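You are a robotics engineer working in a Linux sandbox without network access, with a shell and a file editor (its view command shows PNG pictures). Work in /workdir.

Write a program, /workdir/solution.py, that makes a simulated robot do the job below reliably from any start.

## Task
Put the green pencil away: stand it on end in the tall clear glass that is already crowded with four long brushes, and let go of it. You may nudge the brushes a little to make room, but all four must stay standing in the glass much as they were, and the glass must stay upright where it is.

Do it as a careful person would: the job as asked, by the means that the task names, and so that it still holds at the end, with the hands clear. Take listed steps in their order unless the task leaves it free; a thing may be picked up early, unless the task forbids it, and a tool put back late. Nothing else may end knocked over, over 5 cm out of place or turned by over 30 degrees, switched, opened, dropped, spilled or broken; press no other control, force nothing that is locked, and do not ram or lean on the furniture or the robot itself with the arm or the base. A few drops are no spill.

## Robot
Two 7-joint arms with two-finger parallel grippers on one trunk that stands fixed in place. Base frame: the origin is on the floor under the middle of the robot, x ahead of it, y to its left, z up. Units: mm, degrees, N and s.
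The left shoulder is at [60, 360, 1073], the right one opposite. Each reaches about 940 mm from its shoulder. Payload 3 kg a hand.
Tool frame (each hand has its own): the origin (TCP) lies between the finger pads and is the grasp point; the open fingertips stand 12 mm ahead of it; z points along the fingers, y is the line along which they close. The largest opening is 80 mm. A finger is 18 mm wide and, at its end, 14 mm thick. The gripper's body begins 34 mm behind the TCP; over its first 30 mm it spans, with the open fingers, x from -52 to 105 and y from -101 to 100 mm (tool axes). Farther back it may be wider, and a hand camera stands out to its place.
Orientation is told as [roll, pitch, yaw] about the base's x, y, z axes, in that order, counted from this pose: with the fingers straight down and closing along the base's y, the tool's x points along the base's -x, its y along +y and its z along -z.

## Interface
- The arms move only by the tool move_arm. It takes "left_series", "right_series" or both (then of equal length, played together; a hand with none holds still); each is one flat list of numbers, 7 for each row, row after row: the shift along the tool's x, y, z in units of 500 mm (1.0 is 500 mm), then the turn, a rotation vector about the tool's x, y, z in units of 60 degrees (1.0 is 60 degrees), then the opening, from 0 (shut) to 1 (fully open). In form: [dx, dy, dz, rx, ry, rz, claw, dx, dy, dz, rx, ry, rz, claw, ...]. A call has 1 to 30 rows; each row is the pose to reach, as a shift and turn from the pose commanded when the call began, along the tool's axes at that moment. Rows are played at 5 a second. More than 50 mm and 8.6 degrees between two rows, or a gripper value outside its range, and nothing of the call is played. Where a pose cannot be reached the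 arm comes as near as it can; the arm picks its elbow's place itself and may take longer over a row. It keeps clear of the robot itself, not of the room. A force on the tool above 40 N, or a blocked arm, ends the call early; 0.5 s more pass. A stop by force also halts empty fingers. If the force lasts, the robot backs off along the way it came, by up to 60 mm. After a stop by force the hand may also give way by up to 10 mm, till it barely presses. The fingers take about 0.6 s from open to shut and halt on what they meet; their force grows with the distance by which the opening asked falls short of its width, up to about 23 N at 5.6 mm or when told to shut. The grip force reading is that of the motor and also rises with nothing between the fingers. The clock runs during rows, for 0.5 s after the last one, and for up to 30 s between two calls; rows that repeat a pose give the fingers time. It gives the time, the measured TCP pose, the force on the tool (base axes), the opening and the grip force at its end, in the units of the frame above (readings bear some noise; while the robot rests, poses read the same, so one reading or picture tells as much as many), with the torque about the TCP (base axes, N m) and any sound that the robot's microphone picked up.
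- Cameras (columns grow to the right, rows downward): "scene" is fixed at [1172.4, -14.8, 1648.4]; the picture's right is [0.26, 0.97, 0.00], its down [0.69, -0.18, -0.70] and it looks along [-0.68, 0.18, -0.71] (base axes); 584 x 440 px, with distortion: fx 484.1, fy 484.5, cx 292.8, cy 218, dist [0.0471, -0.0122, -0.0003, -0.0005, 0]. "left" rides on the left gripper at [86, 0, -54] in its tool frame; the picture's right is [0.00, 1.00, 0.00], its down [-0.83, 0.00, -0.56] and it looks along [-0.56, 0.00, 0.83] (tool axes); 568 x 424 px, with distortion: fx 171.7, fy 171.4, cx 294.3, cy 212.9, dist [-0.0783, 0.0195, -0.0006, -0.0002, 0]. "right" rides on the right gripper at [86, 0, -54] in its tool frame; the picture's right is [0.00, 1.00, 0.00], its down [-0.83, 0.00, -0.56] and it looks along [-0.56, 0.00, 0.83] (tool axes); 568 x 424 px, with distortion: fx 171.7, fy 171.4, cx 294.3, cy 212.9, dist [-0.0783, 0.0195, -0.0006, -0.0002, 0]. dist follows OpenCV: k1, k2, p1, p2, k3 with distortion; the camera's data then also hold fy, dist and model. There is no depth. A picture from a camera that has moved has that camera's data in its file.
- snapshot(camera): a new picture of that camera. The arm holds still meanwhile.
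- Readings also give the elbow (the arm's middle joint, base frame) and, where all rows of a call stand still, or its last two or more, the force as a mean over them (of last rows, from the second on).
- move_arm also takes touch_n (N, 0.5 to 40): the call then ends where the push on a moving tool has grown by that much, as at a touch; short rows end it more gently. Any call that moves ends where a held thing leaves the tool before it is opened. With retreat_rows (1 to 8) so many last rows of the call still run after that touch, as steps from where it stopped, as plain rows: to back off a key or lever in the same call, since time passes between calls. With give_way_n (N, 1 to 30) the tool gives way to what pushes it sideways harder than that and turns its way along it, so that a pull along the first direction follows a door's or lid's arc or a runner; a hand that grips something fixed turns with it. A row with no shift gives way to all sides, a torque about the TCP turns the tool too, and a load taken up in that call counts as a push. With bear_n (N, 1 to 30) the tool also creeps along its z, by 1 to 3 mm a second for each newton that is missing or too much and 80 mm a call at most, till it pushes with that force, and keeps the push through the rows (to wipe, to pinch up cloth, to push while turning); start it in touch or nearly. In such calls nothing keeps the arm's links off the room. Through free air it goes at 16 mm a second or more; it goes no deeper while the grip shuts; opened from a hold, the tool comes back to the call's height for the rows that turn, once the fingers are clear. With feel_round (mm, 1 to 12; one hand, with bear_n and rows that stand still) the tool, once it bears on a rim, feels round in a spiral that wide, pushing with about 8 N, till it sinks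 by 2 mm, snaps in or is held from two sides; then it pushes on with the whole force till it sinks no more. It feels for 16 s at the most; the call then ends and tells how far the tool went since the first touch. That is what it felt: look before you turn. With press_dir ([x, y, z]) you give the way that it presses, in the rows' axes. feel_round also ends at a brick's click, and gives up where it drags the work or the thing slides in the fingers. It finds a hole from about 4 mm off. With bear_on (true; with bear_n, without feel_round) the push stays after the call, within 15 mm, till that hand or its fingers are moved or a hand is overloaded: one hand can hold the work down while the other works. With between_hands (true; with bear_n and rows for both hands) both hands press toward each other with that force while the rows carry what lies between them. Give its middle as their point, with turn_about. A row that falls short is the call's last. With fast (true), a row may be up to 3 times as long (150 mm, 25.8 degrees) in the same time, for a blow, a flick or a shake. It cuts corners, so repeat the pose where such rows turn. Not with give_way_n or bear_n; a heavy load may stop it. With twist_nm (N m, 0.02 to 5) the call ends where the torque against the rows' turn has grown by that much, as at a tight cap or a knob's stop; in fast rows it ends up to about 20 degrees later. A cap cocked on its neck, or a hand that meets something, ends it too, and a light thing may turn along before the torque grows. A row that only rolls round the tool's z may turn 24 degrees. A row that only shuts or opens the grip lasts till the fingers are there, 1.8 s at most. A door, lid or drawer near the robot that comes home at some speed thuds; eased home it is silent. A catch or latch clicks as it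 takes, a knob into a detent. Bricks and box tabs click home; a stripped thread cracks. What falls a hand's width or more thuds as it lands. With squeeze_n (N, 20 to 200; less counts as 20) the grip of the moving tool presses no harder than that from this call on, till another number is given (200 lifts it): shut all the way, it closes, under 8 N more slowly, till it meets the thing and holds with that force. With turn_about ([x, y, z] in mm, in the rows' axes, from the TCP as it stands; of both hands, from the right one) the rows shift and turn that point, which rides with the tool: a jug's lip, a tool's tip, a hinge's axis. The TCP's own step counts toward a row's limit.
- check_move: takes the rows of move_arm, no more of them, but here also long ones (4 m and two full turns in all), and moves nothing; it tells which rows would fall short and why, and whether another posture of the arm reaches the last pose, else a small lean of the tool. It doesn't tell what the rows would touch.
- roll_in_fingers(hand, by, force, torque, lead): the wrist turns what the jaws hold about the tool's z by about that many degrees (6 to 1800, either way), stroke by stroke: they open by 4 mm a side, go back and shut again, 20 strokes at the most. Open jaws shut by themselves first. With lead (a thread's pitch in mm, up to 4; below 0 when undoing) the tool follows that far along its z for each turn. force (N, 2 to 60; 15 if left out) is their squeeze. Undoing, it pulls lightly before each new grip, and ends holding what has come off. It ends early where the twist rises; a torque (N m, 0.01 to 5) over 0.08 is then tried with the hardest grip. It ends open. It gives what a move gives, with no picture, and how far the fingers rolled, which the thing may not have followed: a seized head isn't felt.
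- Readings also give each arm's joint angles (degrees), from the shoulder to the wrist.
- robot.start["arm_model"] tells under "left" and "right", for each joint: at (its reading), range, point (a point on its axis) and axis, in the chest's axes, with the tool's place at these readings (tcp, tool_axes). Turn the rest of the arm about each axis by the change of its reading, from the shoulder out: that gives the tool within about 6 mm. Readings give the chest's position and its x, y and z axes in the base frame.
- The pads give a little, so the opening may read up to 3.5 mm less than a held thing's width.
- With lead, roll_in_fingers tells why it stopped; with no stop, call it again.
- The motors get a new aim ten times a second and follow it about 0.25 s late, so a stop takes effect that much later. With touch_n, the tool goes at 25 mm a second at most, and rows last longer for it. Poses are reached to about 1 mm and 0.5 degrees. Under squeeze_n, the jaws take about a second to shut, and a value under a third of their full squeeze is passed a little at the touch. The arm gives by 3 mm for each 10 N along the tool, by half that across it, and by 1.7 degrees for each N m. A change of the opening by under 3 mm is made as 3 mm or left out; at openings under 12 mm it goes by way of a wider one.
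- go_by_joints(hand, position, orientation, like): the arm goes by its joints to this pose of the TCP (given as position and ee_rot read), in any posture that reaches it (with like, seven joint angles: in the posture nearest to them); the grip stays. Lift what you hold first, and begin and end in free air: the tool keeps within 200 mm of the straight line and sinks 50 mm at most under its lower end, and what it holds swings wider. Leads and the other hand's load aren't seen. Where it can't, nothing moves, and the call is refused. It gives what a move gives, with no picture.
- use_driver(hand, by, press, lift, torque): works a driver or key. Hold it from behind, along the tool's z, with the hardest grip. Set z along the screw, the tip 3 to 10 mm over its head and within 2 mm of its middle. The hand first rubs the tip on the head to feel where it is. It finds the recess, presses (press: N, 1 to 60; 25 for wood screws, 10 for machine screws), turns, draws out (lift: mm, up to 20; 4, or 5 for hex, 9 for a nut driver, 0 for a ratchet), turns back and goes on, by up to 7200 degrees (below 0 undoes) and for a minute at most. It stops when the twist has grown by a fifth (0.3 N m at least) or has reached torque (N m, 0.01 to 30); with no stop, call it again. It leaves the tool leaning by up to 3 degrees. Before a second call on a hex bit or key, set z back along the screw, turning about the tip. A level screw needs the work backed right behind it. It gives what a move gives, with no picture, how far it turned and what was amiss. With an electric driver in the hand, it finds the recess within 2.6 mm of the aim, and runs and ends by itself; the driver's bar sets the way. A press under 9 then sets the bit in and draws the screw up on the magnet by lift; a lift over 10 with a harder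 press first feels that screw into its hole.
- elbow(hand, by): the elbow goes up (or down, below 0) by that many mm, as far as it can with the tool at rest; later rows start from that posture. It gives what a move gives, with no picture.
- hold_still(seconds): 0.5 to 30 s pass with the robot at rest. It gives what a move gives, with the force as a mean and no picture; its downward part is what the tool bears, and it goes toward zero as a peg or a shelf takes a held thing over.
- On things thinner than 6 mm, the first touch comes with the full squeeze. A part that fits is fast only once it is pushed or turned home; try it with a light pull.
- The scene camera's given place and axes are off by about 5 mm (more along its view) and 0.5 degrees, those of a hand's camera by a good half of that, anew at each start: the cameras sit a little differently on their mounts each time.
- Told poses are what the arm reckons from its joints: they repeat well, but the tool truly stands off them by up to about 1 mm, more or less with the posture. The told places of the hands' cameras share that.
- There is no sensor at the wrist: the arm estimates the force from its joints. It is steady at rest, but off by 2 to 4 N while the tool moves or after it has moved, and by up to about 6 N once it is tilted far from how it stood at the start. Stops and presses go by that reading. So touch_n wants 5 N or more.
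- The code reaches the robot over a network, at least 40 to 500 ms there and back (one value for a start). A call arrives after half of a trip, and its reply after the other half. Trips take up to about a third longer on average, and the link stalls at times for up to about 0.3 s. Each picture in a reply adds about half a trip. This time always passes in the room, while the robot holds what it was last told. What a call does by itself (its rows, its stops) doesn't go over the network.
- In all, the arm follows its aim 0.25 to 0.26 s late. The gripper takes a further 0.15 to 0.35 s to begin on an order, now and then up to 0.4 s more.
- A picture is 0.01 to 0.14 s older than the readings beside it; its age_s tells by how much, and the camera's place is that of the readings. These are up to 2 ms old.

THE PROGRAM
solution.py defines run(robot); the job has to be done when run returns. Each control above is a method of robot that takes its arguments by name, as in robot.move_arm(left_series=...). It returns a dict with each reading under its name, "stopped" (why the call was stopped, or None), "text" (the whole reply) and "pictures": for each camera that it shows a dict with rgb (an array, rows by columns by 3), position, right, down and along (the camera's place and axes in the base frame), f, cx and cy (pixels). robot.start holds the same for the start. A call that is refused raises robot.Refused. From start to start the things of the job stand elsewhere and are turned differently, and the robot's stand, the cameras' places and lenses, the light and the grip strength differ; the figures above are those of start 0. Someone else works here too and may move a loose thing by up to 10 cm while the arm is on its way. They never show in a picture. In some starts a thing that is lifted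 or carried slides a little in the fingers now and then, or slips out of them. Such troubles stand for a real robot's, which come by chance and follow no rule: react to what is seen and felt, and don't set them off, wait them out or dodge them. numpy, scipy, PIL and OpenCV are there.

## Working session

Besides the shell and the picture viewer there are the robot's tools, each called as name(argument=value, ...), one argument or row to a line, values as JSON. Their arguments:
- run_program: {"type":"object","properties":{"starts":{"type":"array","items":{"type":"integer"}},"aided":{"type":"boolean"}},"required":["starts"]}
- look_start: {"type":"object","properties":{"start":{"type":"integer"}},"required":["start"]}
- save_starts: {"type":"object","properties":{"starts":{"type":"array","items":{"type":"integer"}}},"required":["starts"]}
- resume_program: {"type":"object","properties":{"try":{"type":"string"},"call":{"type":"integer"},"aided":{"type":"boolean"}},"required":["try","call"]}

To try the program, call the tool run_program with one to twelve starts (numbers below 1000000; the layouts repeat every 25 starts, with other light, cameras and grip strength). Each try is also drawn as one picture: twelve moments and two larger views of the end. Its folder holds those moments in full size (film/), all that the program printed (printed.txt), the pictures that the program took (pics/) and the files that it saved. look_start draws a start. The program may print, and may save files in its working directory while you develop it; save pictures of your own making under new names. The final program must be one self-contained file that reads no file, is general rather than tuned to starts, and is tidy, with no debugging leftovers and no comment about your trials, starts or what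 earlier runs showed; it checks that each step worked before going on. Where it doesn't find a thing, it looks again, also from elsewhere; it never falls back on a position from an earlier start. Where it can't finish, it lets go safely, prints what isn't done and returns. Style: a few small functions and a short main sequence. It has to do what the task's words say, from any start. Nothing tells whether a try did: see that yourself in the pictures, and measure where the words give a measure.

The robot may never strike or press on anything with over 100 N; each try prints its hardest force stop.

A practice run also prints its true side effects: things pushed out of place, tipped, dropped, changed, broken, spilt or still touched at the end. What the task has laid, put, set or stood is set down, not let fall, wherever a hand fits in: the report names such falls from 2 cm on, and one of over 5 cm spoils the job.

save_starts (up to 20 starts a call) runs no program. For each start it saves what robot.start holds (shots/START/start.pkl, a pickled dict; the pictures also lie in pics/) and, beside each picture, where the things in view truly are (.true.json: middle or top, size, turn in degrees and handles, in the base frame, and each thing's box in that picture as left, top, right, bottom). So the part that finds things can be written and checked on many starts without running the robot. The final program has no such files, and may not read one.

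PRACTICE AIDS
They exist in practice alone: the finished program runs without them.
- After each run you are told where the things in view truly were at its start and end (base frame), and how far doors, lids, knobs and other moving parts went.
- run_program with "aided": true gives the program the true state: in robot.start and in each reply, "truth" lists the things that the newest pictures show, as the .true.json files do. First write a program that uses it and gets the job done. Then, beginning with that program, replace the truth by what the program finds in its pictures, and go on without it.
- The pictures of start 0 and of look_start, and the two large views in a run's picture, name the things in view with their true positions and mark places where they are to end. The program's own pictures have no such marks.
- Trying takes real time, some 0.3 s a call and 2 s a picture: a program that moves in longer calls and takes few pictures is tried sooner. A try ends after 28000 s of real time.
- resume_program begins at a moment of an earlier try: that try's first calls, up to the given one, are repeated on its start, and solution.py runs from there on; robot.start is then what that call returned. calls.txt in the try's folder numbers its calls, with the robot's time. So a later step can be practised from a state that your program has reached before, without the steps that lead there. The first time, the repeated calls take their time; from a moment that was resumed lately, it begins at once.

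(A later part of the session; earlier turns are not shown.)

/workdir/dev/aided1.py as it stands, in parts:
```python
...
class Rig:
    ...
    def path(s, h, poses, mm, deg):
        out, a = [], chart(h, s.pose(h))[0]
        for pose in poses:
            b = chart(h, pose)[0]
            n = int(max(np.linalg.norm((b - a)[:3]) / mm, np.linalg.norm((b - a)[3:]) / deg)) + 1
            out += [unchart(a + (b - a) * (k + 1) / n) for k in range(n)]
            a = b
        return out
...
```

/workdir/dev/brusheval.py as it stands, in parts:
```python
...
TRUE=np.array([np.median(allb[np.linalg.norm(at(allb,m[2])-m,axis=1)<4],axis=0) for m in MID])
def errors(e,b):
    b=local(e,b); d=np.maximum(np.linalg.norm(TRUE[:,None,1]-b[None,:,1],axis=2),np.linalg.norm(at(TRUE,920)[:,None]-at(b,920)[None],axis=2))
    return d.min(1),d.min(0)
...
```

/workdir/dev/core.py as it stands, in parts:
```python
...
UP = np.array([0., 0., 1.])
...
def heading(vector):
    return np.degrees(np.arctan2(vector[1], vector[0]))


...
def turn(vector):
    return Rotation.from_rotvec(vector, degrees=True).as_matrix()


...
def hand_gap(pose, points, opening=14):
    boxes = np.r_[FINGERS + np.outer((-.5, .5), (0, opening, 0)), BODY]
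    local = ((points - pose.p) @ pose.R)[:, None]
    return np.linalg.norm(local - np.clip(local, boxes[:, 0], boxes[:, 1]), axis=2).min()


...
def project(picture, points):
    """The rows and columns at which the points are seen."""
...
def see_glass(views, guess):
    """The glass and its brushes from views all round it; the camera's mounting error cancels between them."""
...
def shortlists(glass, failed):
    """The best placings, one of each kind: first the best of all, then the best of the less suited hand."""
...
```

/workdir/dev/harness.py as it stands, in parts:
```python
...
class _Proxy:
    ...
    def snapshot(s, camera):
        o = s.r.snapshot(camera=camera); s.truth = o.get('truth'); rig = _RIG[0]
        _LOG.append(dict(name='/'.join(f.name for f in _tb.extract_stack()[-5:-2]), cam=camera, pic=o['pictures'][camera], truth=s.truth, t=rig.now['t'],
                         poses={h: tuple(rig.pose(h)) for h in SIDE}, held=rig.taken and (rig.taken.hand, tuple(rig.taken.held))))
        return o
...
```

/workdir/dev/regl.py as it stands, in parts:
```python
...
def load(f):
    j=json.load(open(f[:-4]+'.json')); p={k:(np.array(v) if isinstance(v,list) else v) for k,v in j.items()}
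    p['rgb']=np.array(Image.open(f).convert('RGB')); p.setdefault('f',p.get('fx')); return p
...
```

```bash
cd /workdir; md5sum solution.py; ls runs/053_start493 runs/053_start493/pics runs/053_start493/film; cat runs/053_start493/calls.txt | cut -c1-220
```

```text
7e985d754df15e2d2f0d9dcebe35b55d  solution.py
runs/053_start493:
calls.txt
film
film.png
pics
printed.txt
solution.py

runs/053_start493/film:
00_0s.png
01_4s.png
02_21s.png
03_29s.png
04_44s.png
05_57s.png
06_70s.png
07_73s.png
08_90s.png
09_95s.png
10_114s.png
11_114s.png

runs/053_start493/pics:
000_left.json
000_left.png
000_right.json
000_right.png
000_scene.json
000_scene.png
003_scene.json
003_scene.png
005_left.json
005_left.png
008_left.json
008_left.png
010_left.json
010_left.png
014_right.json
014_right.png
017_right.json
017_right.png
019_right.json
019_right.png
034_right.json
034_right.png
037_scene.json
037_scene.png
047_scene.json
047_scene.png
049_left.json
049_left.png
052_left.json
052_left.png
054_left.json
054_left.png
1 1.9 s go_by_joints
2 4.1 s go_by_joints
3 4.2 s snapshot
4 8.3 s move_arm
5 8.3 s snapshot
6 12.6 s move_arm
7 12.7 s snapshot
8 16.9 s move_arm
9 17.0 s snapshot
10 21.5 s go_by_joints
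11 25.0 s move_arm
12 25.1 s snapshot
13 29.3 s move_arm
14 29.4 s snapshot
15 33.6 s move_arm
16 33.7 s snapshot
17 38.6 s go_by_joints
18 40.0 s check_move
19 43.7 s move_arm
20 57.4 s move_arm
21 60.4 s move_arm
22 62.3 s move_arm
23 63.9 s move_arm
24 67.4 s move_arm
25 69.6 s move_arm
26 69.7 s snapshot
27 70.8 s move_arm
28 72.7 s go_by_joints
29 72.8 s snapshot
30 77.1 s move_arm
31 83.8 s move_arm
32 86.4 s move_arm
33 88.3 s move_arm
34 89.9 s move_arm
35 91.9 s move_arm
36 94.7 s go_by_joints
37 94.8 s snapshot
38 98.9 s move_arm
39 99.0 s snapshot
40 103.3 s move_arm
41 103.4 s snapshot
42 107.8 s move_arm
43 107.8 s snapshot
44 114.2 s go_by_joints
```

View /workdir/runs/053_start493/film.png

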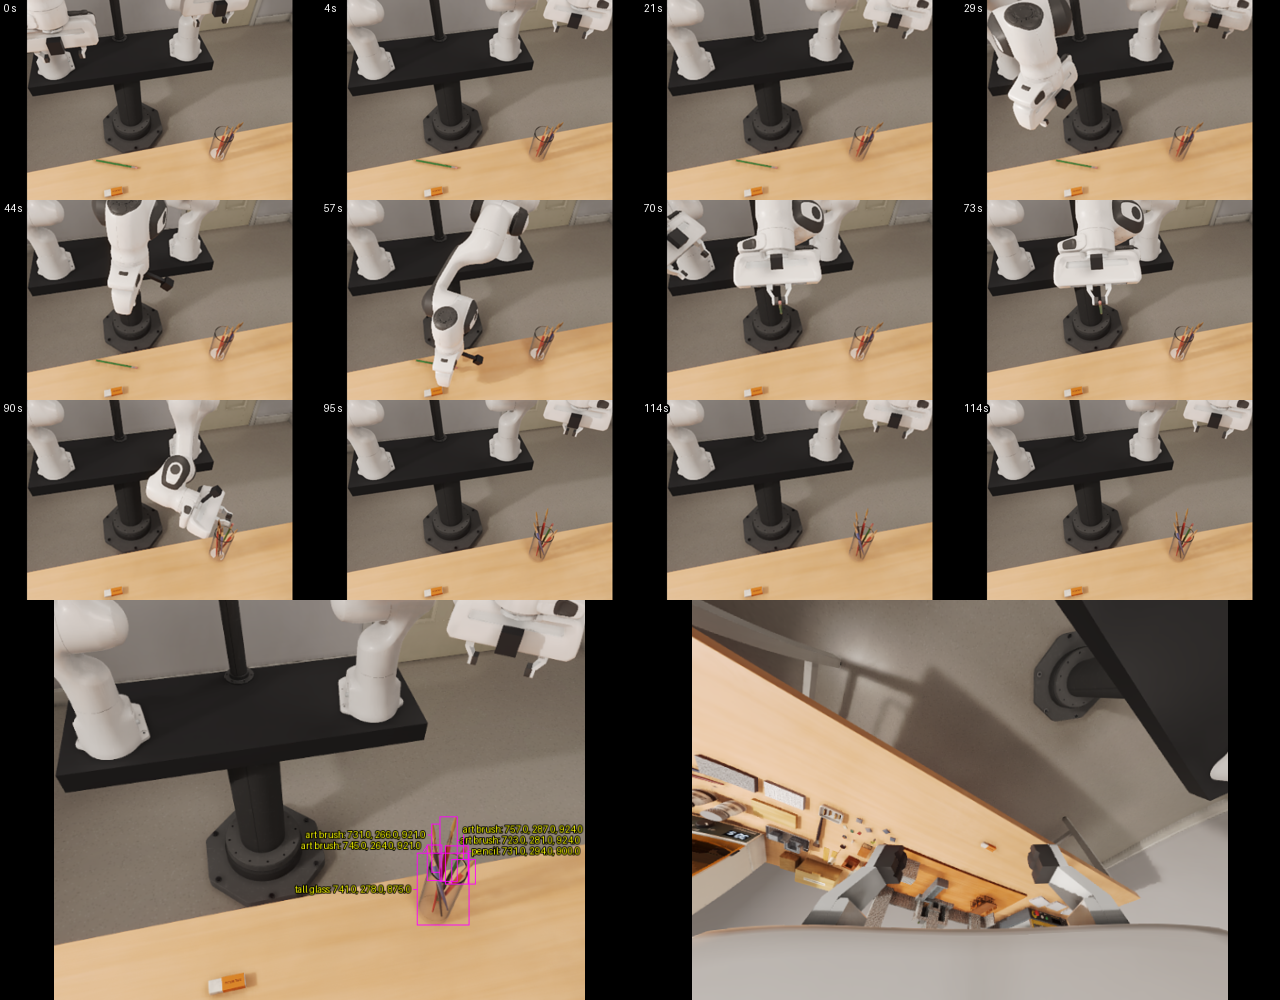

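View /workdir/runs/053_start494/film.png

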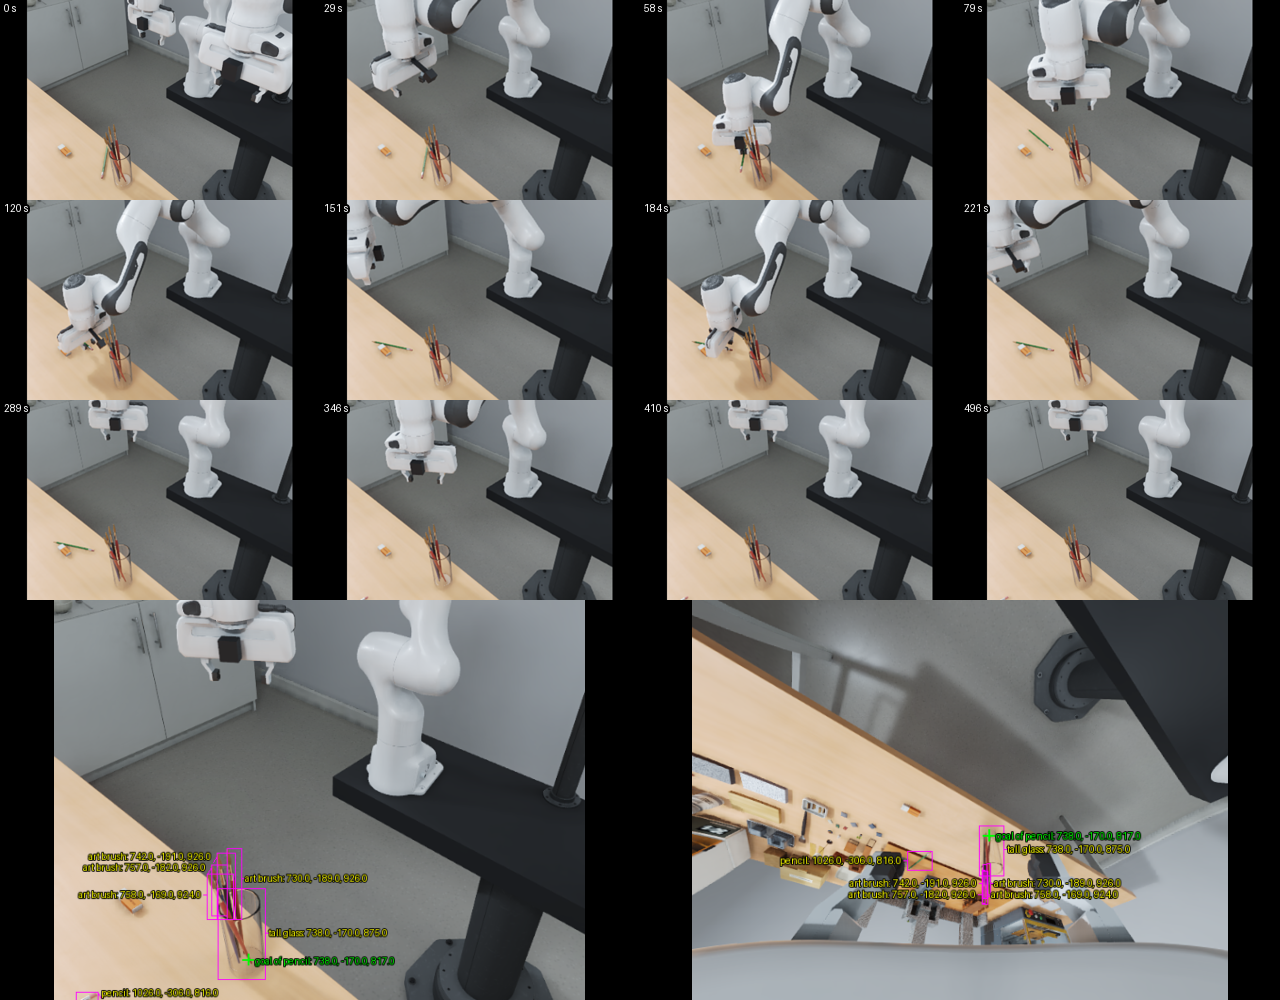

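```bash
cd /workdir; cat runs/053_start493/pics/005_left.json | head -40; cat dev/crop.py; cat dev/harness.py | head -80; cat dev/brushset.py
```

```text
{"position": [730.1, 187.5, 1185.9], "right": [-0.9922, 0.1245, -0.0015], "down": [0.1016, 0.8174, 0.5671], "along": [0.0718, 0.5625, -0.8237], "f": 171.7, "cx": 294.3, "cy": 212.9, "fy": 171.4, "dist": [-0.0783, 0.0195, -0.0006, -0.0002, 0], "model": "radial", "age_s": 0.025}import sys, pickle; sys.path.insert(0,'dev')
from core import *
rows=[]
for spec in sys.argv[1:]:
    run,i=spec.split(':'); i=int(i)
    L=pickle.load(open(f'runs/{run}/log.pkl','rb')); G=[e for e in L if 'find_glass' in e['name'] and e['cam']!='scene'][i:i+3]
    g=[t for t in G[2]['truth'] if t['name']=='tall glass'][0]; c=np.array([*g['centre'][:2],900.])
    row=[]
    for e in G:
        r,k=project(e['pic'],c).astype(int); im=np.pad(e['pic']['rgb'],((80,80),(80,80),(0,0)))[r+80-55:r+80+55,k+80-55:k+80+55]
        row.append(cv2.resize(im,None,fx=3.5,fy=3.5,interpolation=cv2.INTER_CUBIC))
    rows.append(np.hstack(row))
cv2.imwrite('dev/out.png',np.vstack(rows)[...,::-1])


# ======== development logging ========
import pickle as _pk, traceback as _tb, time as _time
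_run, _LOG = run, []
_F = open('trace.txt', 'w')
def _say(*a, loud=False):
    print(*a, file=_F, flush=True)
    if loud: print(*a)
def _thing(truth, name): return [t for t in truth or [] if t['name'] == name]
class _Proxy:
    def __init__(s, r): s.r, s.start, s.Refused, s.truth, s.checks, s.seen = r, r.start, r.Refused, r.start.get('truth'), 0, None
    def __getattr__(s, n): return getattr(s.r, n)
    def check_move(s, **k):
        o = s.r.check_move(**k); s.checks += 1
        _say('  check', len(list(k.values())[0]) // 7, o['text'][:230]); return o
    def snapshot(s, camera):
        o = s.r.snapshot(camera=camera); s.truth = o.get('truth'); rig = _RIG[0]
        _LOG.append(dict(name='/'.join(f.name for f in _tb.extract_stack()[-5:-2]), cam=camera, pic=o['pictures'][camera], truth=s.truth, t=rig.now['t'],
                         poses={h: tuple(rig.pose(h)) for h in SIDE}, held=rig.taken and (rig.taken.hand, tuple(rig.taken.held))))
        return o
_RIG = []
_move, _grip = Rig.move, Rig.grip
def _state(rig, h):
    out = ''
    things = rig.now.get('truth')
    st = [x['centre'][:2] for x in _thing(things, 'tall glass') + _thing(things, 'art brush')]
    if len(st) == 5:
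        if rig.robot.seen is not None and np.abs(np.array(st) - rig.robot.seen).max() > 1.5: _say('GLASS CHANGED', (np.array(st) - rig.robot.seen).tolist(), loud=True)
        rig.robot.seen = np.array(st)
    for t in _thing(things, 'pencil'):
        if rig.taken:
            pose = rig.pose(h); c = (np.array(t['centre']) - pose.p) @ pose.R; e = on(rig.taken.held, 86)
            out = f' inhand {(c - e).round(1)} sag {np.degrees(np.arctan2(c[2], -c[0]) - np.arctan2(e[2], -e[0])):.1f}'
    return out
def _m(rig, h, *poses, **k):
    _RIG[:] = [rig]
    try: return _move(rig, h, *poses, **k)
    finally:
        n = rig.now
        _say(_tb.extract_stack()[-2].name, h, rig.pose(h).p, 'err', (rig.pose(h).p - poses[-1].p).round(1), np.round(n[h + '_joint angles']).astype(int), 'F', n[h + '_contact_force'], 'open', n[h + '_opening'], 't', n['t'], _state(rig, h), (n['stopped'] or '')[:200])
def _g(rig, h, o):
    _grip(rig, h, o); _say('grip', o, rig.now[h + '_opening'], 'F', rig.now[h + '_contact_force'], rig.pose(h).p)
_init = Rig.__init__
def _i(rig, robot): _init(rig, robot); _RIG[:] = [rig]
Rig.__init__ = _i
_rest = Rig.rest
def _r(rig, h):
    _RIG[:] = [rig]; t = rig.now['t']
    try: _rest(rig, h)
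    finally: _say('rest', h, rig.pose(h).p, np.round(rig.now[h + '_joint angles']).astype(int), 'dt', round(rig.now['t'] - t, 1), _state(rig, h), rig.now['text'][:150].replace('\n', ' | '))
Rig.move, Rig.grip, Rig.rest = _m, _g, _r
def _wrap(name, tell):
    f = globals()[name]
    def g(*a, **k):
        t = _time.process_time(); o = f(*a, **k); _say(name, tell(o, *a), f'[{_time.process_time() - t:.1f}s]', loud=name != 'find_glass'); return o
    globals()[name] = g
def _tg(o, rig, *a):
    t = _thing(rig.robot.truth, 'tall glass')
    return o and f'{o.centre[:2]} n{len(o.brushes)} ' + (f"err {o.centre[:2] - t[0]['centre'][:2]}" if t else '')
def _tp(o, rig, scene):
    t, p = _thing(rig.robot.truth, 'pencil'), o[0]
    if p and t:
        a = level(t[0]['yaw']); d = on(p, 86) - t[0]['centre']
        return f"{on(p, 86)[:2]} {heading(p.along):.0f} err {d @ a:.1f} {d @ np.cross(UP, a):.1f} {wrap(heading(p.along) - t[0]['yaw']):.1f}"
    return p and f'{on(p, 86)[:2]} {heading(p.along):.0f}'
def _tc(o, rig, *a):
    p = o; n, rig.robot.checks = rig.robot.checks, 0
    return p and f"{p.kind.upper()} {p.hand} slant {-np.degrees(np.arcsin(p.grip.R[2, 0])):.0f} at {p.grip.p[:2].round()} n{len(p.route)} to {p.route[-1].p[:2].round()} way {heading(p.route[-1].R[:, 2]):.0f} checks {n}"
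_wrap('find_glass', _tg); _wrap('find_pencil', _tp); _wrap('choose_plan', _tc)
_wrap('see_sag', lambda o, *a: f'{o}' + _state(_RIG[0], _RIG[0].taken.hand))
def run(robot):
    np.set_printoptions(suppress=True, precision=1, linewidth=200)
    try: _run(_Proxy(robot))
    finally: _pk.dump(_LOG, open('log.pkl', 'wb'))
import sys,glob,pickle,numpy as np
sys.path.insert(0,'/workdir/dev')
import core
from regl import load
G={0:(641,468,-169),1:(737,202,-31),2:(770,231,-22),3:(758,225,-80),4:(772,92,114),5:(762,-93,46),6:(784,171,-89),7:(859,238,-94),8:(810,282,36),9:(707,-29,51),10:(808,255,-105),11:(697,195,-106),12:(782,-84,-2),13:(741,231,65),14:(684,270,-140),15:(881,269,-123),16:(891,-44,-173),17:(933,221,-109),18:(741,278,-55),19:(738,-170,-130),20:(769,325,-69),21:(894,66,-80),22:(774,191,123),23:(801,46,-57),24:(791,50,-109)}
def looks(d):
    fs=sorted(glob.glob(d+'/pics/*.png'))[3:]
    return [fs[i:i+4] for i,f in enumerate(fs) if 'scene' in f and len(fs[i+1:i+4])==3 and all('scene' not in g for g in fs[i+1:i+4])]
out=[]
for d in sorted(sum((glob.glob(f'runs/{n:03d}_*') for n in (28,29,32,33,43,44,45,46,47,49,50,51)),[])):
    s=int(d.split('start')[1]); x,y,a=G[s%25]; L=looks(d)
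    done='stands in the glass' in open(d+'/printed.txt').read()
    for k in sorted({0,len(L)-1}):
        g=core.see_glass([load(f) for f in L[k][1:]],np.array([x,y,0.]))
        if g is None or np.linalg.norm(g.centre[:2]-(x,y))>8: print('skip',d,k); continue
        out.append(dict(name=d,k=k,last=k>0 and done,yaw=a,centre=g.centre,views=g.views,brushes=g.brushes,scene=load(L[k][0]),layout=s%25))
pickle.dump(out,open('dev/brushset.pkl','wb')); print(len(out))
```

View /workdir/runs/053_start493/film/08_90s.png

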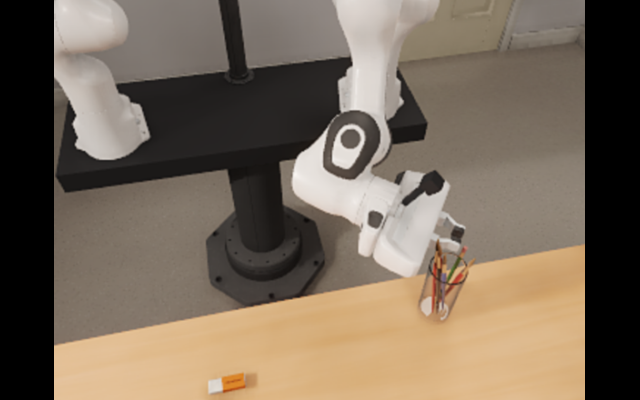

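```bash
cd /workdir; cat dev/regl.py; cat dev/build.sh; cat > dev/case493.py <<'EOF'
import sys,glob
sys.path.insert(0,'/workdir/dev')
from brusheval import *
import core, core_v12
from regl import load
d='runs/053_start493/pics/'
V=[load(d+f) for f in ('005_left.png','008_left.png','010_left.png')]
c=np.array([741,278,0.])
for m in (core_v12,core):
    g=m.see_glass(V,c); print(g.centre)
    e=dict(centre=g.centre,yaw=-55)
    print(errors(e,g.brushes))
    for b in g.brushes: print('  foot',b[0]-g.centre,'tip',b[1]-g.centre)
    for o in list(m.shortlists(g,[]))[0][:6]:
        pen=None
        print(o.hand,o.slant,o.seat.p-g.centre,heading(o.seat.R[:,2]).round(), 'gap to true', m.hand_gap(o.seat,np.concatenate([np.linspace(*(g.centre+b@turn(-55*UP).T),40) for b in TRUE])))
print((TRUE@turn(-55*UP).T))
V2=[load(d+f) for f in ('049_left.png','052_left.png','054_left.png')]
g=core.see_glass(V2,c); print(g.centre)
for b in g.brushes: print('  foot',b[0]-g.centre,'tip',b[1]-g.centre)
rows=[]
for W in (V,V2):
    row=[]
    for p in W:
        r,k=project(p,c+900*UP).astype(int); im=np.pad(p['rgb'],((80,80),(80,80),(0,0)))[r+80-55:r+80+55,k+80-55:k+80+55]
        row.append(cv2.resize(im,None,fx=3.8,fy=3.8,interpolation=cv2.INTER_CUBIC))
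    rows.append(np.hstack(row))
cv2.imwrite('dev/out.png',np.vstack(rows)[...,::-1])
EOF
python3 dev/case493.py
```

```text
import sys,glob,json,numpy as np,cv2
sys.path.insert(0,'/workdir/dev')
from PIL import Image
import core
np.set_printoptions(suppress=True,precision=0,linewidth=200)
def load(f):
    j=json.load(open(f[:-4]+'.json')); p={k:(np.array(v) if isinstance(v,list) else v) for k,v in j.items()}
    p['rgb']=np.array(Image.open(f).convert('RGB')); p.setdefault('f',p.get('fx')); return p
def looks(d):
    fs=sorted(glob.glob(d+'/pics/*.png'))[3:]
    return [fs[i+1:i+4] for i,f in enumerate(fs) if 'scene' in f and len(fs[i+1:i+4])==3 and all('scene' not in g for g in fs[i+1:i+4])]
if __name__=='__main__':
    d=sys.argv[1]; c=np.array([float(sys.argv[2]),float(sys.argv[3]),0]); rows=[]
    for fs in looks(d):
        g=core.see_glass([load(f) for f in fs],c)
        print(fs[0][-13:], g and (g.centre[:2], [(b[0,:2]-g.centre[:2],b[1,:2]-g.centre[:2]) for b in g.brushes]))
        row=[]
        for v in g.views:
            im=cv2.resize(v['rgb'],None,fx=3,fy=3,interpolation=cv2.INTER_CUBIC)
            for b in g.brushes:
                for q in core.project(v,np.linspace(b[0],b[1],14)).T: cv2.circle(im,(int(q[1]*3+1),int(q[0]*3+1)),2,(0,255,255),-1)
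            r,cc=(core.project(v,g.centre[None]+[0,0,950])[:,0]*3).astype(int)
            im=np.pad(im,((300,300),(300,300),(0,0)))
            row.append(im[r+300-200:r+300+200,cc+300-230:cc+300+230])
        rows.append(np.hstack(row))
    Image.fromarray(np.vstack([rows[0],rows[-1]])).save('/workdir/dev/out.png')
cd /workdir; cat dev/core.py dev/harness.py > solution.py
[ -n "$1" ] && sed "s/@MODE/$1/; s/@SALT/$2/" dev/prelude.py >> solution.py; python -c "import ast;ast.parse(open('solution.py').read())"
[741. 278.   0.]
(array([ 4.,  3.,  0., 15.]), array([12.,  4.,  3.,  0.]))
  foot [  0.  24. 814.] tip [  12.   21. 1040.]
  foot [ 16. -12. 814.] tip [  19.  -17. 1040.]
  foot [ 16.   0. 814.] tip [  28.   -3. 1040.]
  foot [  8.  12. 814.] tip [  23.   19. 1040.]
left 0 [-20.   2. 971.] 54.0 gap to true 19.85846296156801
left 10 [-20.   1. 971.] 54.0 gap to true 19.53002424873917
left 20 [-21.   0. 971.] 53.0 gap to true 19.595412843254643
left 0 [-22.  -2. 971.] 48.0 gap to true 18.929773270331737
left 10 [-23.  -7. 971.] 48.0 gap to true 19.57809729054171
left 20 [-24.  -8. 971.] 47.0 gap to true 19.513522286827428
[741. 278.   0.]
(array([ 4.,  2.,  0., 15.]), array([12.,  4.,  2.,  0.]))
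  foot [  0.  24. 814.] tip [  12.   21. 1040.]
  foot [ 16. -12. 814.] tip [  19.  -17. 1040.]
  foot [ 12.   0. 814.] tip [  31.   -3. 1040.]
  foot [  8.  12. 814.] tip [  23.   19. 1040.]
left 0 [-20.   2. 971.] 54.0 gap to true 19.85846296156801
left 10 [-20.   1. 971.] 54.0 gap to true 19.53002424873917
left 20 [-21.   0. 971.] 53.0 gap to true 19.595412843254643
left 0 [-22.  -2. 971.] 48.0 gap to true 18.929773270331737
left 10 [-23.  -7. 971.] 48.0 gap to true 19.57809729054171
left 20 [-24.  -8. 971.] 47.0 gap to true 19.513522286827428
[[[  11.   -9.  814.]
  [  24.  -18. 1040.]]

 [[  13.    1.  814.]
  [  31.   -4. 1040.]]

 [[   8.   11.  814.]
  [  23.   19. 1040.]]

 [[ -10.    4.  814.]
  [  20.   34. 1040.]]]
[740. 278.   0.]
  foot [ -4.  12. 814.] tip [  39.    5. 1040.]
  foot [ 12.  -8. 814.] tip [ -45.   16. 1040.]
  foot [ 16.  16. 814.] tip [ -39.  -38. 1040.]
  foot [  4.  24. 814.] tip [  -4.  -55. 1040.]
```

View /workdir/dev/out.png

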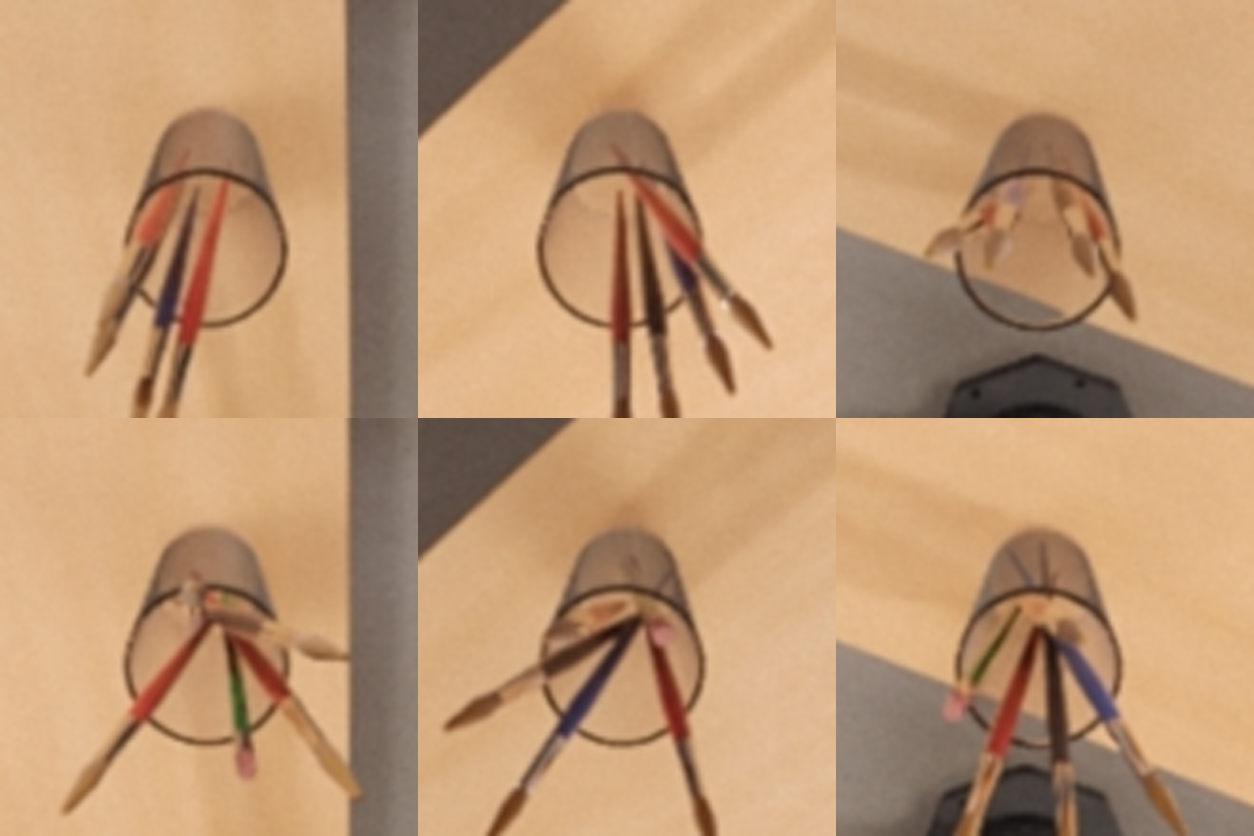

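```bash
cd /workdir; cat > dev/peek.py <<'EOF'
def run(robot):
    s=robot.start
    print(s['text'][:900])
    o=robot.snapshot(camera='scene')
    o2=robot.snapshot(camera='left')
    for t in o['truth']:
        if t['name'] in ('pencil','art brush','tall glass'): print({k:v for k,v in t.items() if k not in ('box',)})
EOF
cp dev/peek.py solution.py
```

```text
(no output)
```

resume_program(
  try="runs/053_start493",
  call=31,
  aided=true,
)

```text
start 493: the program ran to its end; ended at 84 s after 2 calls; force stops 0; side effects: pencil is still touched; jar of brushes art brush1 is still touched; picture: runs/054_start493/film.png
truly, at the start (base frame, mm): pencil middle [697.0, -104.0, 804.0], turned -113.0 degrees; tall glass middle [741.0, 278.0, 875.0], turned -55.0 degrees; art brush middle [758.0, 265.0, 926.0], turned -36.0 degrees; art brush middle [763.0, 276.0, 926.0], turned -5.0 degrees; art brush middle [757.0, 293.0, 926.0], turned 43.0 degrees; art brush middle [745.0, 297.0, 924.0], turned 40.0 degrees
truly, at the end (base frame, mm): pencil middle [730.0, 286.0, 914.0], turned -32.0 degrees; tall glass middle [741.0, 278.0, 875.0], turned -55.0 degrees; art brush middle [758.0, 265.0, 926.0], turned -36.0 degrees; art brush middle [762.0, 273.0, 926.0], turned -21.0 degrees; art brush middle [762.0, 283.0, 926.0], turned -21.0 degrees; art brush middle [756.0, 291.0, 925.0], turned 3.0 degrees; foam board blank middle [1020.0, 450.0, 805.0], turned -104.0 degrees; engraver emergency stop middle [1080.0, 475.0, 842.0], slid to 0.0 (shut 0.0, open 6.0); eraser middle [800.0, -118.0, 806.0], turned -90.0 degrees
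truly, parts that move: engraver emergency stop slides from 0 (shut) to 6 (open) mm: 0 at the start, 0 to 0 on the way, 0 at the end
t: 83.8
left_position: [721.7, 279.8, 985.6]
left_ee_rot: [26.1, 83.6, -100.0]
left_contact_force: [-1.4, 2.6, 1.7]
left_wrist_torque: [-0.02, 0.36, -0.08]
left_opening: 6.8
left_finger_force: 25.3
left_joint angles: [28.9, 29.2, -7.2, 110.1, -94.3, 74.1, -37.7]
left_elbow: [262.9, 260.0, 1309.0]
right_position: [500.2, -419.8, 1170.0]
right_ee_rot: [0.0, -0.1, 35.1]
right_contact_force: [-1.1, 0.5, 2.0]
right_wrist_torque: [-0.08, -0.09, -0.01]
right_opening: 80.0
right_finger_force: 0.0
right_joint angles: [0.8, -21.2, -7.4, 126.1, -2.7, 74.8, -40.5]
right_elbow: [22.0, -371.2, 1396.9]
left joints allow a turn about the tool's z of: [170.0, -150.0]
chest position: [-0.2, 0.0, 1072.9]
chest axes: [[1.0, 0.0, 0.0001], [0.0, 1.0, 0.0], [-0.0001, 0.0, 1.0]]
{'name': 'pencil', 'centre': [730.0, 286.0, 914.0], 'size': [172.0, 8.0, 8.0], 'yaw': -32.0, 'tilt': 90, 'foot_top_z': [828.0, 1000.0]}
{'name': 'tall glass', 'centre': [741.0, 278.0, 875.0], 'size': [64.0, 62.0, 150.0], 'yaw': -55.0, 'tilt': 0, 'foot_top_z': [800.0, 950.0]}
{'name': 'art brush', 'centre': [758.0, 265.0, 926.0], 'size': [225.0, 9.0, 10.0], 'yaw': -36.0, 'tilt': 84, 'foot_top_z': [814.0, 1039.0]}
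{'name': 'art brush', 'centre': [762.0, 276.0, 926.0], 'size': [225.0, 9.0, 10.0], 'yaw': -8.0, 'tilt': 87, 'foot_top_z': [814.0, 1039.0]}
{'name': 'art brush', 'centre': [762.0, 285.0, 926.0], 'size': [225.0, 9.0, 10.0], 'yaw': -10.0, 'tilt': 95, 'foot_top_z': [813.0, 1038.0]}
{'name': 'art brush', 'centre': [754.0, 292.0, 925.0], 'size': [225.0, 9.0, 10.0], 'yaw': 8.0, 'tilt': 89, 'foot_top_z': [813.0, 1036.0]}
```

resume_program(
  try="runs/053_start493",
  call=32,
  aided=true,
)

```text
start 493: the program ran to its end; ended at 87 s after 2 calls; force stops 0; side effects: pencil is still touched; jar of brushes art brush1 is still touched; picture: runs/055_start493/film.png
truly, at the start (base frame, mm): pencil middle [697.0, -104.0, 804.0], turned -113.0 degrees; tall glass middle [741.0, 278.0, 875.0], turned -55.0 degrees; art brush middle [758.0, 265.0, 926.0], turned -36.0 degrees; art brush middle [763.0, 276.0, 926.0], turned -5.0 degrees; art brush middle [757.0, 293.0, 926.0], turned 43.0 degrees; art brush middle [745.0, 297.0, 924.0], turned 40.0 degrees
truly, at the end (base frame, mm): pencil middle [730.0, 286.0, 900.0], turned -34.0 degrees; tall glass middle [741.0, 278.0, 875.0], turned -55.0 degrees; art brush middle [741.0, 258.0, 926.0], turned -118.0 degrees; art brush middle [749.0, 259.0, 925.0], turned -99.0 degrees; art brush middle [756.0, 266.0, 924.0], turned -78.0 degrees; art brush middle [758.0, 287.0, 924.0], turned -9.0 degrees; foam board blank middle [1020.0, 450.0, 805.0], turned -104.0 degrees; engraver emergency stop middle [1080.0, 475.0, 842.0], slid to 0.0 (shut 0.0, open 6.0); eraser middle [800.0, -118.0, 806.0], turned -90.0 degrees
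truly, parts that move: engraver emergency stop slides from 0 (shut) to 6 (open) mm: 0 at the start, 0 to 0 on the way, 0 at the end
t: 86.4
left_position: [721.5, 280.0, 971.1]
left_ee_rot: [26.1, 83.6, -99.9]
left_contact_force: [-1.6, 2.7, 3.2]
left_wrist_torque: [-0.16, 0.39, 0.01]
left_opening: 6.8
left_finger_force: 25.3
left_joint angles: [28.9, 30.8, -7.2, 109.7, -94.5, 74.2, -36.4]
left_elbow: [267.9, 257.0, 1302.0]
right_position: [500.3, -419.8, 1170.0]
right_ee_rot: [0.0, -0.1, 35.1]
right_contact_force: [-0.9, 0.2, 1.3]
right_wrist_torque: [-0.05, -0.06, 0.0]
right_opening: 80.0
right_finger_force: 0.0
right_joint angles: [0.8, -21.2, -7.4, 126.1, -2.7, 74.8, -40.5]
right_elbow: [22.0, -371.2, 1396.9]
left joints allow a turn about the tool's z of: [170.0, -150.0]
chest position: [-0.1, 0.0, 1072.9]
chest axes: [[1.0, 0.0, 0.0], [0.0, 1.0, 0.0], [0.0, 0.0, 1.0]]
stopped in row 10 (left hand): the force on the tool changed by as much as was asked; the commanded pose now lies on the row's line, as far along
{'name': 'pencil', 'centre': [730.0, 286.0, 900.0], 'size': [172.0, 8.0, 8.0], 'yaw': -34.0, 'tilt': 90, 'foot_top_z': [814.0, 986.0]}
{'name': 'tall glass', 'centre': [741.0, 278.0, 875.0], 'size': [64.0, 62.0, 150.0], 'yaw': -55.0, 'tilt': 0, 'foot_top_z': [800.0, 950.0]}
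{'name': 'art brush', 'centre': [741.0, 258.0, 926.0], 'size': [225.0, 9.0, 10.0], 'yaw': -118.0, 'tilt': 89, 'foot_top_z': [813.0, 1038.0]}
{'name': 'art brush', 'centre': [749.0, 259.0, 925.0], 'size': [225.0, 9.0, 10.0], 'yaw': -99.0, 'tilt': 98, 'foot_top_z': [813.0, 1037.0]}
{'name': 'art brush', 'centre': [756.0, 266.0, 924.0], 'size': [225.0, 9.0, 10.0], 'yaw': -78.0, 'tilt': 100, 'foot_top_z': [812.0, 1035.0]}
{'name': 'art brush', 'centre': [758.0, 287.0, 924.0], 'size': [225.0, 9.0, 10.0], 'yaw': -9.0, 'tilt': 85, 'foot_top_z': [813.0, 1036.0]}
```

resume_program(
  try="runs/053_start493",
  call=33,
  aided=true,
)

```text
start 493: the program ran to its end; ended at 89 s after 2 calls; force stops 0; side effects: pencil is still touched; jar of brushes art brush1 is still touched; picture: runs/056_start493/film.png
truly, at the start (base frame, mm): pencil middle [697.0, -104.0, 804.0], turned -113.0 degrees; tall glass middle [741.0, 278.0, 875.0], turned -55.0 degrees; art brush middle [758.0, 265.0, 926.0], turned -36.0 degrees; art brush middle [763.0, 276.0, 926.0], turned -5.0 degrees; art brush middle [757.0, 293.0, 926.0], turned 43.0 degrees; art brush middle [745.0, 297.0, 924.0], turned 40.0 degrees
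truly, at the end (base frame, mm): pencil middle [728.0, 287.0, 900.0], turned -41.0 degrees; tall glass middle [741.0, 278.0, 875.0], turned -55.0 degrees; art brush middle [743.0, 258.0, 926.0], turned -107.0 degrees; art brush middle [751.0, 260.0, 925.0], turned -92.0 degrees; art brush middle [757.0, 267.0, 924.0], turned -75.0 degrees; art brush middle [758.0, 287.0, 924.0], turned -9.0 degrees; foam board blank middle [1020.0, 450.0, 805.0], turned -104.0 degrees; engraver emergency stop middle [1080.0, 475.0, 842.0], slid to 0.0 (shut 0.0, open 6.0); eraser middle [800.0, -118.0, 806.0], turned -90.0 degrees
truly, parts that move: engraver emergency stop slides from 0 (shut) to 6 (open) mm: 0 at the start, 0 to 0 on the way, 0 at the end
t: 88.3
left_position: [721.5, 279.9, 971.1]
left_ee_rot: [25.9, 83.1, -100.1]
left_contact_force: [-1.6, 2.7, 2.6]
left_mean force: [-1.58, 2.7, 2.75]
left_wrist_torque: [-0.09, 0.38, -0.11]
left_opening: 14.8
left_finger_force: 0.0
left_joint angles: [28.8, 30.7, -7.1, 109.8, -94.3, 73.8, -36.4]
left_elbow: [267.9, 258.2, 1303.0]
right_position: [500.4, -420.0, 1169.9]
right_ee_rot: [0.0, -0.1, 35.1]
right_contact_force: [-1.0, 0.2, 1.3]
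right_mean force: [-0.92, 0.2, 1.33]
right_wrist_torque: [-0.05, -0.07, 0.0]
right_opening: 80.0
right_finger_force: 0.1
right_joint angles: [0.8, -21.2, -7.4, 126.1, -2.7, 74.8, -40.5]
right_elbow: [22.0, -371.1, 1397.0]
left joints allow a turn about the tool's z of: [170.0, -150.0]
chest position: [-0.1, 0.0, 1072.9]
chest axes: [[1.0, 0.0, 0.0], [0.0, 1.0, 0.0], [0.0, 0.0, 1.0]]
{'name': 'pencil', 'centre': [728.0, 287.0, 900.0], 'size': [172.0, 8.0, 8.0], 'yaw': -41.0, 'tilt': 90, 'foot_top_z': [814.0, 986.0]}
{'name': 'tall glass', 'centre': [741.0, 278.0, 875.0], 'size': [64.0, 62.0, 150.0], 'yaw': -55.0, 'tilt': 0, 'foot_top_z': [800.0, 950.0]}
{'name': 'art brush', 'centre': [743.0, 258.0, 926.0], 'size': [225.0, 9.0, 10.0], 'yaw': -107.0, 'tilt': 87, 'foot_top_z': [813.0, 1038.0]}
{'name': 'art brush', 'centre': [751.0, 260.0, 925.0], 'size': [225.0, 9.0, 10.0], 'yaw': -92.0, 'tilt': 97, 'foot_top_z': [813.0, 1037.0]}
{'name': 'art brush', 'centre': [757.0, 267.0, 924.0], 'size': [225.0, 9.0, 10.0], 'yaw': -75.0, 'tilt': 100, 'foot_top_z': [812.0, 1035.0]}
{'name': 'art brush', 'centre': [758.0, 287.0, 924.0], 'size': [225.0, 9.0, 10.0], 'yaw': -9.0, 'tilt': 85, 'foot_top_z': [813.0, 1036.0]}
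```

```bash
cd /workdir; cp dev/core_v12.py solution.py; md5sum solution.py
```

```text
af938027213c1421a2b8f2dc3c3bd6d6  solution.py
```

```bash
cd /workdir; awk '{printf "%s:%s:%s ", $1,$2,substr($4,1,5)} END{print ""}' runs/053_start494/calls.txt; ls runs/053_start494/pics/*.png | xargs -n1 basename | tr '\n' ' '; echo; echo; awk '{printf "%s:%s:%s ", $1,$2,substr($4,1,5)} END{print ""}' runs/053_start491/calls.txt; cat dev/slips2.py | head -40
```

```text
1:2.4:go_by 2:4.3:go_by 3:4.4:snaps 4:8.4:move_ 5:8.5:snaps 6:12.9:move_ 7:13.0:snaps 8:17.4:move_ 9:17.5:snaps 10:20.4:move_ 11:20.5:snaps 12:24.8:move_ 13:25.0:snaps 14:29.4:move_ 15:29.6:snaps 16:35.4:go_by 17:36.8:check 18:37.1:check 19:37.3:check 20:39.4:move_ 21:52.0:move_ 22:54.8:move_ 23:56.9:move_ 24:58.1:move_ 25:60.4:move_ 26:63.6:move_ 27:65.6:move_ 28:68.1:move_ 29:70.4:go_by 30:70.5:snaps 31:74.5:move_ 32:74.6:snaps 33:78.9:move_ 34:79.1:snaps 35:83.4:move_ 36:83.5:snaps 37:87.1:move_ 38:87.2:snaps 39:91.6:move_ 40:91.7:snaps 41:96.1:move_ 42:96.2:snaps 43:102.0:go_by 44:103.0:check 45:107.3:move_ 46:120.0:move_ 47:122.9:move_ 48:125.2:move_ 49:126.8:move_ 50:128.5:move_ 51:130.3:move_ 52:133.4:go_by 53:133.6:snaps 54:137.5:move_ 55:137.6:snaps 56:142.0:move_ 57:142.1:snaps 58:146.4:move_ 59:146.6:snaps 60:150.8:move_ 61:151.0:snaps 62:156.1:move_ 63:156.2:snaps 64:160.6:move_ 65:160.7:snaps 66:166.4:go_by 67:167.4:check 68:170.9:move_ 69:183.6:move_ 70:186.6:move_ 71:188.6:move_ 72:190.2:move_ 73:192.2:move_ 74:195.4:go_by 75:195.6:snaps 76:199.5:move_ 77:199.7:snaps 78:204.0:move_ 79:204.1:snaps 80:208.6:move_ 81:208.7:snaps 82:212.1:move_ 83:212.2:snaps 84:216.6:move_ 85:216.7:snaps 86:221.0:move_ 87:221.2:snaps 88:226.9:go_by 89:228.0:check 90:231.4:move_ 91:244.0:move_ 92:247.2:move_ 93:249.3:move_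 94:250.6:move_ 95:252.7:move_ 96:255.9:go_by 97:256.1:snaps 98:260.0:move_ 99:260.1:snaps 100:264.5:move_ 101:264.6:snaps 102:268.9:move_ 103:269.3:snaps 104:273.4:move_ 105:273.5:snaps 106:278.7:move_ 107:278.8:snaps 108:283.2:move_ 109:283.3:snaps 110:289.1:go_by 111:290.2:check 112:293.7:move_ 113:306.3:move_ 114:309.6:move_ 115:311.6:move_ 116:313.3:move_ 117:318.8:move_ 118:322.1:move_ 119:325.0:go_by 120:325.1:snaps 121:329.0:move_ 122:329.2:snaps 123:333.5:move_ 124:333.6:snaps 125:338.0:move_ 126:338.1:snaps 127:341.1:move_ 128:341.2:snaps 129:345.6:move_ 130:345.8:snaps 131:350.1:move_ 132:350.3:snaps 133:356.0:go_by 134:359.5:move_ 135:359.6:snaps 136:364.1:move_ 137:364.3:snaps 138:368.6:move_ 139:368.7:snaps 140:373.2:go_by 141:377.5:move_ 142:377.6:snaps 143:381.9:move_ 144:382.1:snaps 145:386.4:move_ 146:386.6:snaps 147:392.5:go_by 148:396.6:move_ 149:396.7:snaps 150:401.0:move_ 151:401.2:snaps 152:405.6:move_ 153:405.7:snaps 154:410.3:go_by 155:415.0:move_ 156:415.1:snaps 157:419.5:move_ 158:419.6:snaps 159:423.9:move_ 160:424.1:snaps 161:429.3:move_ 162:429.4:snaps 163:433.8:move_ 164:433.9:snaps 165:438.4:move_ 166:438.5:snaps 167:444.6:go_by 168:449.2:move_ 169:449.4:snaps 170:453.7:move_ 171:453.9:snaps 172:458.2:move_ 173:458.3:snaps 174:462.9:go_by 175:467.3:move_ 176:467.4:snaps 177:471.8:move_ 178:471.9:snaps 179:476.2:move_ 180:476.4:snaps 181:480.7:move_ 182:480.8:snaps 183:485.2:move_ 184:485.3:snaps 185:489.6:move_ 186:489.8:snaps 187:495.5:go_by 
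000_left.png 000_right.png 000_scene.png 003_scene.png 005_right.png 008_right.png 010_right.png 013_right.png 015_right.png 018_right.png 038_scene.png 040_right.png 043_right.png 045_right.png 048_right.png 050_right.png 053_right.png 067_scene.png 069_right.png 072_right.png 074_right.png 077_right.png 079_right.png 082_right.png 095_scene.png 097_right.png 099_right.png 102_right.png 104_right.png 106_right.png 109_right.png 120_scene.png 122_right.png 124_right.png 126_right.png 129_right.png 131_right.png 133_right.png 147_scene.png 149_right.png 151_right.png 153_right.png 155_right.png 158_right.png 160_right.png 163_left.png 166_left.png 168_left.png 171_right.png 173_right.png 176_right.png 179_left.png 181_left.png 183_left.png 187_right.png 189_right.png 191_right.png 193_right.png 196_right.png 198_right.png 201_left.png 203_left.png 206_left.png 209_right.png 211_right.png 213_right.png 215_right.png 218_right.png 220_right.png 

1:2.3:go_by 2:4.2:go_by 3:4.4:snaps 4:8.2:move_ 5:8.3:snaps 6:12.7:move_ 7:12.9:snaps 8:17.2:move_ 9:17.4:snaps 10:20.2:move_ 11:20.4:snaps 12:24.7:move_ 13:24.9:snaps 14:29.2:move_ 15:29.4:snaps 16:35.2:go_by 17:38.6:move_ 18:38.8:snaps 19:43.2:move_ 20:43.3:snaps 21:47.7:move_ 22:47.8:snaps 23:52.3:go_by 24:56.4:move_ 25:56.5:snaps 26:60.8:move_ 27:61.0:snaps 28:65.4:move_ 29:65.5:snaps 30:71.4:go_by 31:73.0:check 32:73.3:check 33:73.6:check 34:73.9:check 35:74.2:check 36:74.4:check 37:74.8:check 38:75.1:check 39:75.3:check 40:75.6:check 41:76.0:check 42:76.2:check 43:76.5:check 44:76.8:check 45:77.1:check 46:77.5:check 47:77.8:check 48:78.0:check 49:78.3:check 50:78.5:check 51:78.8:check 52:79.2:check 53:79.4:check 54:79.7:check 55:80.0:check 56:80.3:check 57:80.6:check 58:80.9:check 59:81.3:check 60:81.5:check 61:81.8:check 62:82.1:check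 63:82.4:check 64:82.7:check 65:82.9:check 66:83.2:check 67:83.5:check 68:83.8:check 69:84.0:check 70:84.3:check 71:85.0:check 72:85.3:check 73:85.4:check 74:88.6:move_ 75:102.2:move_ 76:105.2:move_ 77:107.3:move_ 78:108.3:move_ 79:110.0:move_ 80:112.7:move_ 81:114.8:move_ 82:117.3:move_ 83:120.2:go_by 84:120.3:snaps 85:124.2:move_ 86:124.3:snaps 87:128.7:move_ 88:128.9:snaps 89:133.2:move_ 90:133.4:snaps 91:136.3:move_ 92:136.4:snaps 93:140.9:move_ 94:141.1:snaps 95:145.6:move_ 96:145.8:snaps 97:151.4:go_by 98:152.5:check 99:152.7:check 100:153.0:check 101:153.5:check 102:153.8:check 103:154.1:check 104:154.4:check 105:154.7:check 106:154.9:check 107:155.3:check 108:155.6:check 109:155.8:check 110:156.2:check 111:156.4:check 112:156.7:check 113:157.0:check 114:157.3:check 115:157.7:check 116:158.0:check 117:158.3:check 118:158.5:check 119:158.8:check 120:159.1:check 121:159.4:check 122:159.7:check 123:160.0:check 124:160.3:check 125:160.6:check 126:160.9:check 127:161.2:check 128:161.5:check 129:161.7:check 130:162.0:check 131:162.3:check 132:162.6:check 133:162.8:check 134:163.1:check 135:163.4:check 136:163.6:check 137:166.1:move_ 138:178.8:move_ 139:181.8:move_ 140:184.0:move_ 141:185.7:move_ 142:190.1:move_ 143:192.3:move_ 144:192.5:snaps 145:193.8:move_ 146:195.8:go_by 147:196.0:snaps 148:198.8:move_ 149:205.6:move_ 150:208.2:move_ 151:210.1:move_ 152:211.8:move_ 153:213.8:move_ 154:216.6:go_by 155:216.7:snaps 156:220.8:move_ 157:220.9:snaps 158:225.3:move_ 159:225.4:snaps 160:229.8:move_ 161:229.9:snaps 162:232.7:move_ 163:232.8:snaps 164:237.2:move_ 165:237.3:snaps 166:241.7:move_ 167:241.8:snaps 168:247.6:go_by 169:251.0:move_ 170:251.2:snaps 171:255.5:move_ 172:255.7:snaps 173:260.0:move_ 174:260.2:snaps 175:263.7:move_ 176:263.8:snaps 177:268.1:move_ 178:268.3:snaps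 179:272.6:move_ 180:272.8:snaps 181:278.1:go_by 182:282.2:move_ 183:282.4:snaps 184:286.7:move_ 185:286.9:snaps 186:291.2:move_ 187:291.4:snaps 188:295.3:move_ 189:295.5:snaps 190:299.8:move_ 191:300.0:snaps 192:304.3:move_ 193:304.5:snaps 194:309.8:go_by 195:314.8:move_ 196:314.9:snaps 197:319.3:move_ 198:319.4:snaps 199:323.8:move_ 200:324.0:snaps 201:328.7:go_by 202:332.8:move_ 203:332.9:snaps 204:337.2:move_ 205:337.4:snaps 206:341.9:move_ 207:342.1:snaps 208:346.9:move_ 209:347.1:snaps 210:351.4:move_ 211:351.6:snaps 212:355.9:move_ 213:356.1:snaps 214:361.9:go_by 
import glob,re,sys,numpy as np
EDGE=[604,660,702,666,648,608,660,612,608,652,712,582,648,664,616,0,715]
for f in sorted(glob.glob('runs/0[123]*/trace.txt')):
    L=[l for l in open(f).read().splitlines() if not l.startswith('  check')]
    s=int(f.split('start')[1].split('/')[0])
    for i,l in enumerate(L):
        if 'left the tool' in l:
            m=re.match(r'(\w+) (left|right) \[([^\]]*)\]',l)
            pl=[x for x in L[:i] if x.startswith('choose_plan')]
            if not m or not pl: continue
            p=np.array(m[3].split(),float); plan=pl[-1].split()
            if plan[1]!='DIRECT': continue
            nxt=[x for x in L[i:] if x.startswith('find_pencil')]
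            q=re.match(r'find_pencil \[([^\]]*)\] (-?\d+)',nxt[0]) if nxt else None
            e=EDGE[s%25] if s%25<len(EDGE) else 0
            was=re.match(r'find_pencil \[([^\]]*)\] (-?\d+)',[x for x in L[:i] if x.startswith('find_pencil')][-1])
            print(f.split('/')[1],m[1][:5],'edge',e,'from',np.array(was[1].split(),float).round().astype(int),was[2],[x for x in plan if re.fullmatch('n\d',x)],'tcp',p.round().astype(int), 'end',(np.array(q[1].split(),float).round().astype(int).tolist(),q[2]) if q else (nxt[0][:30] if nxt else None))
```

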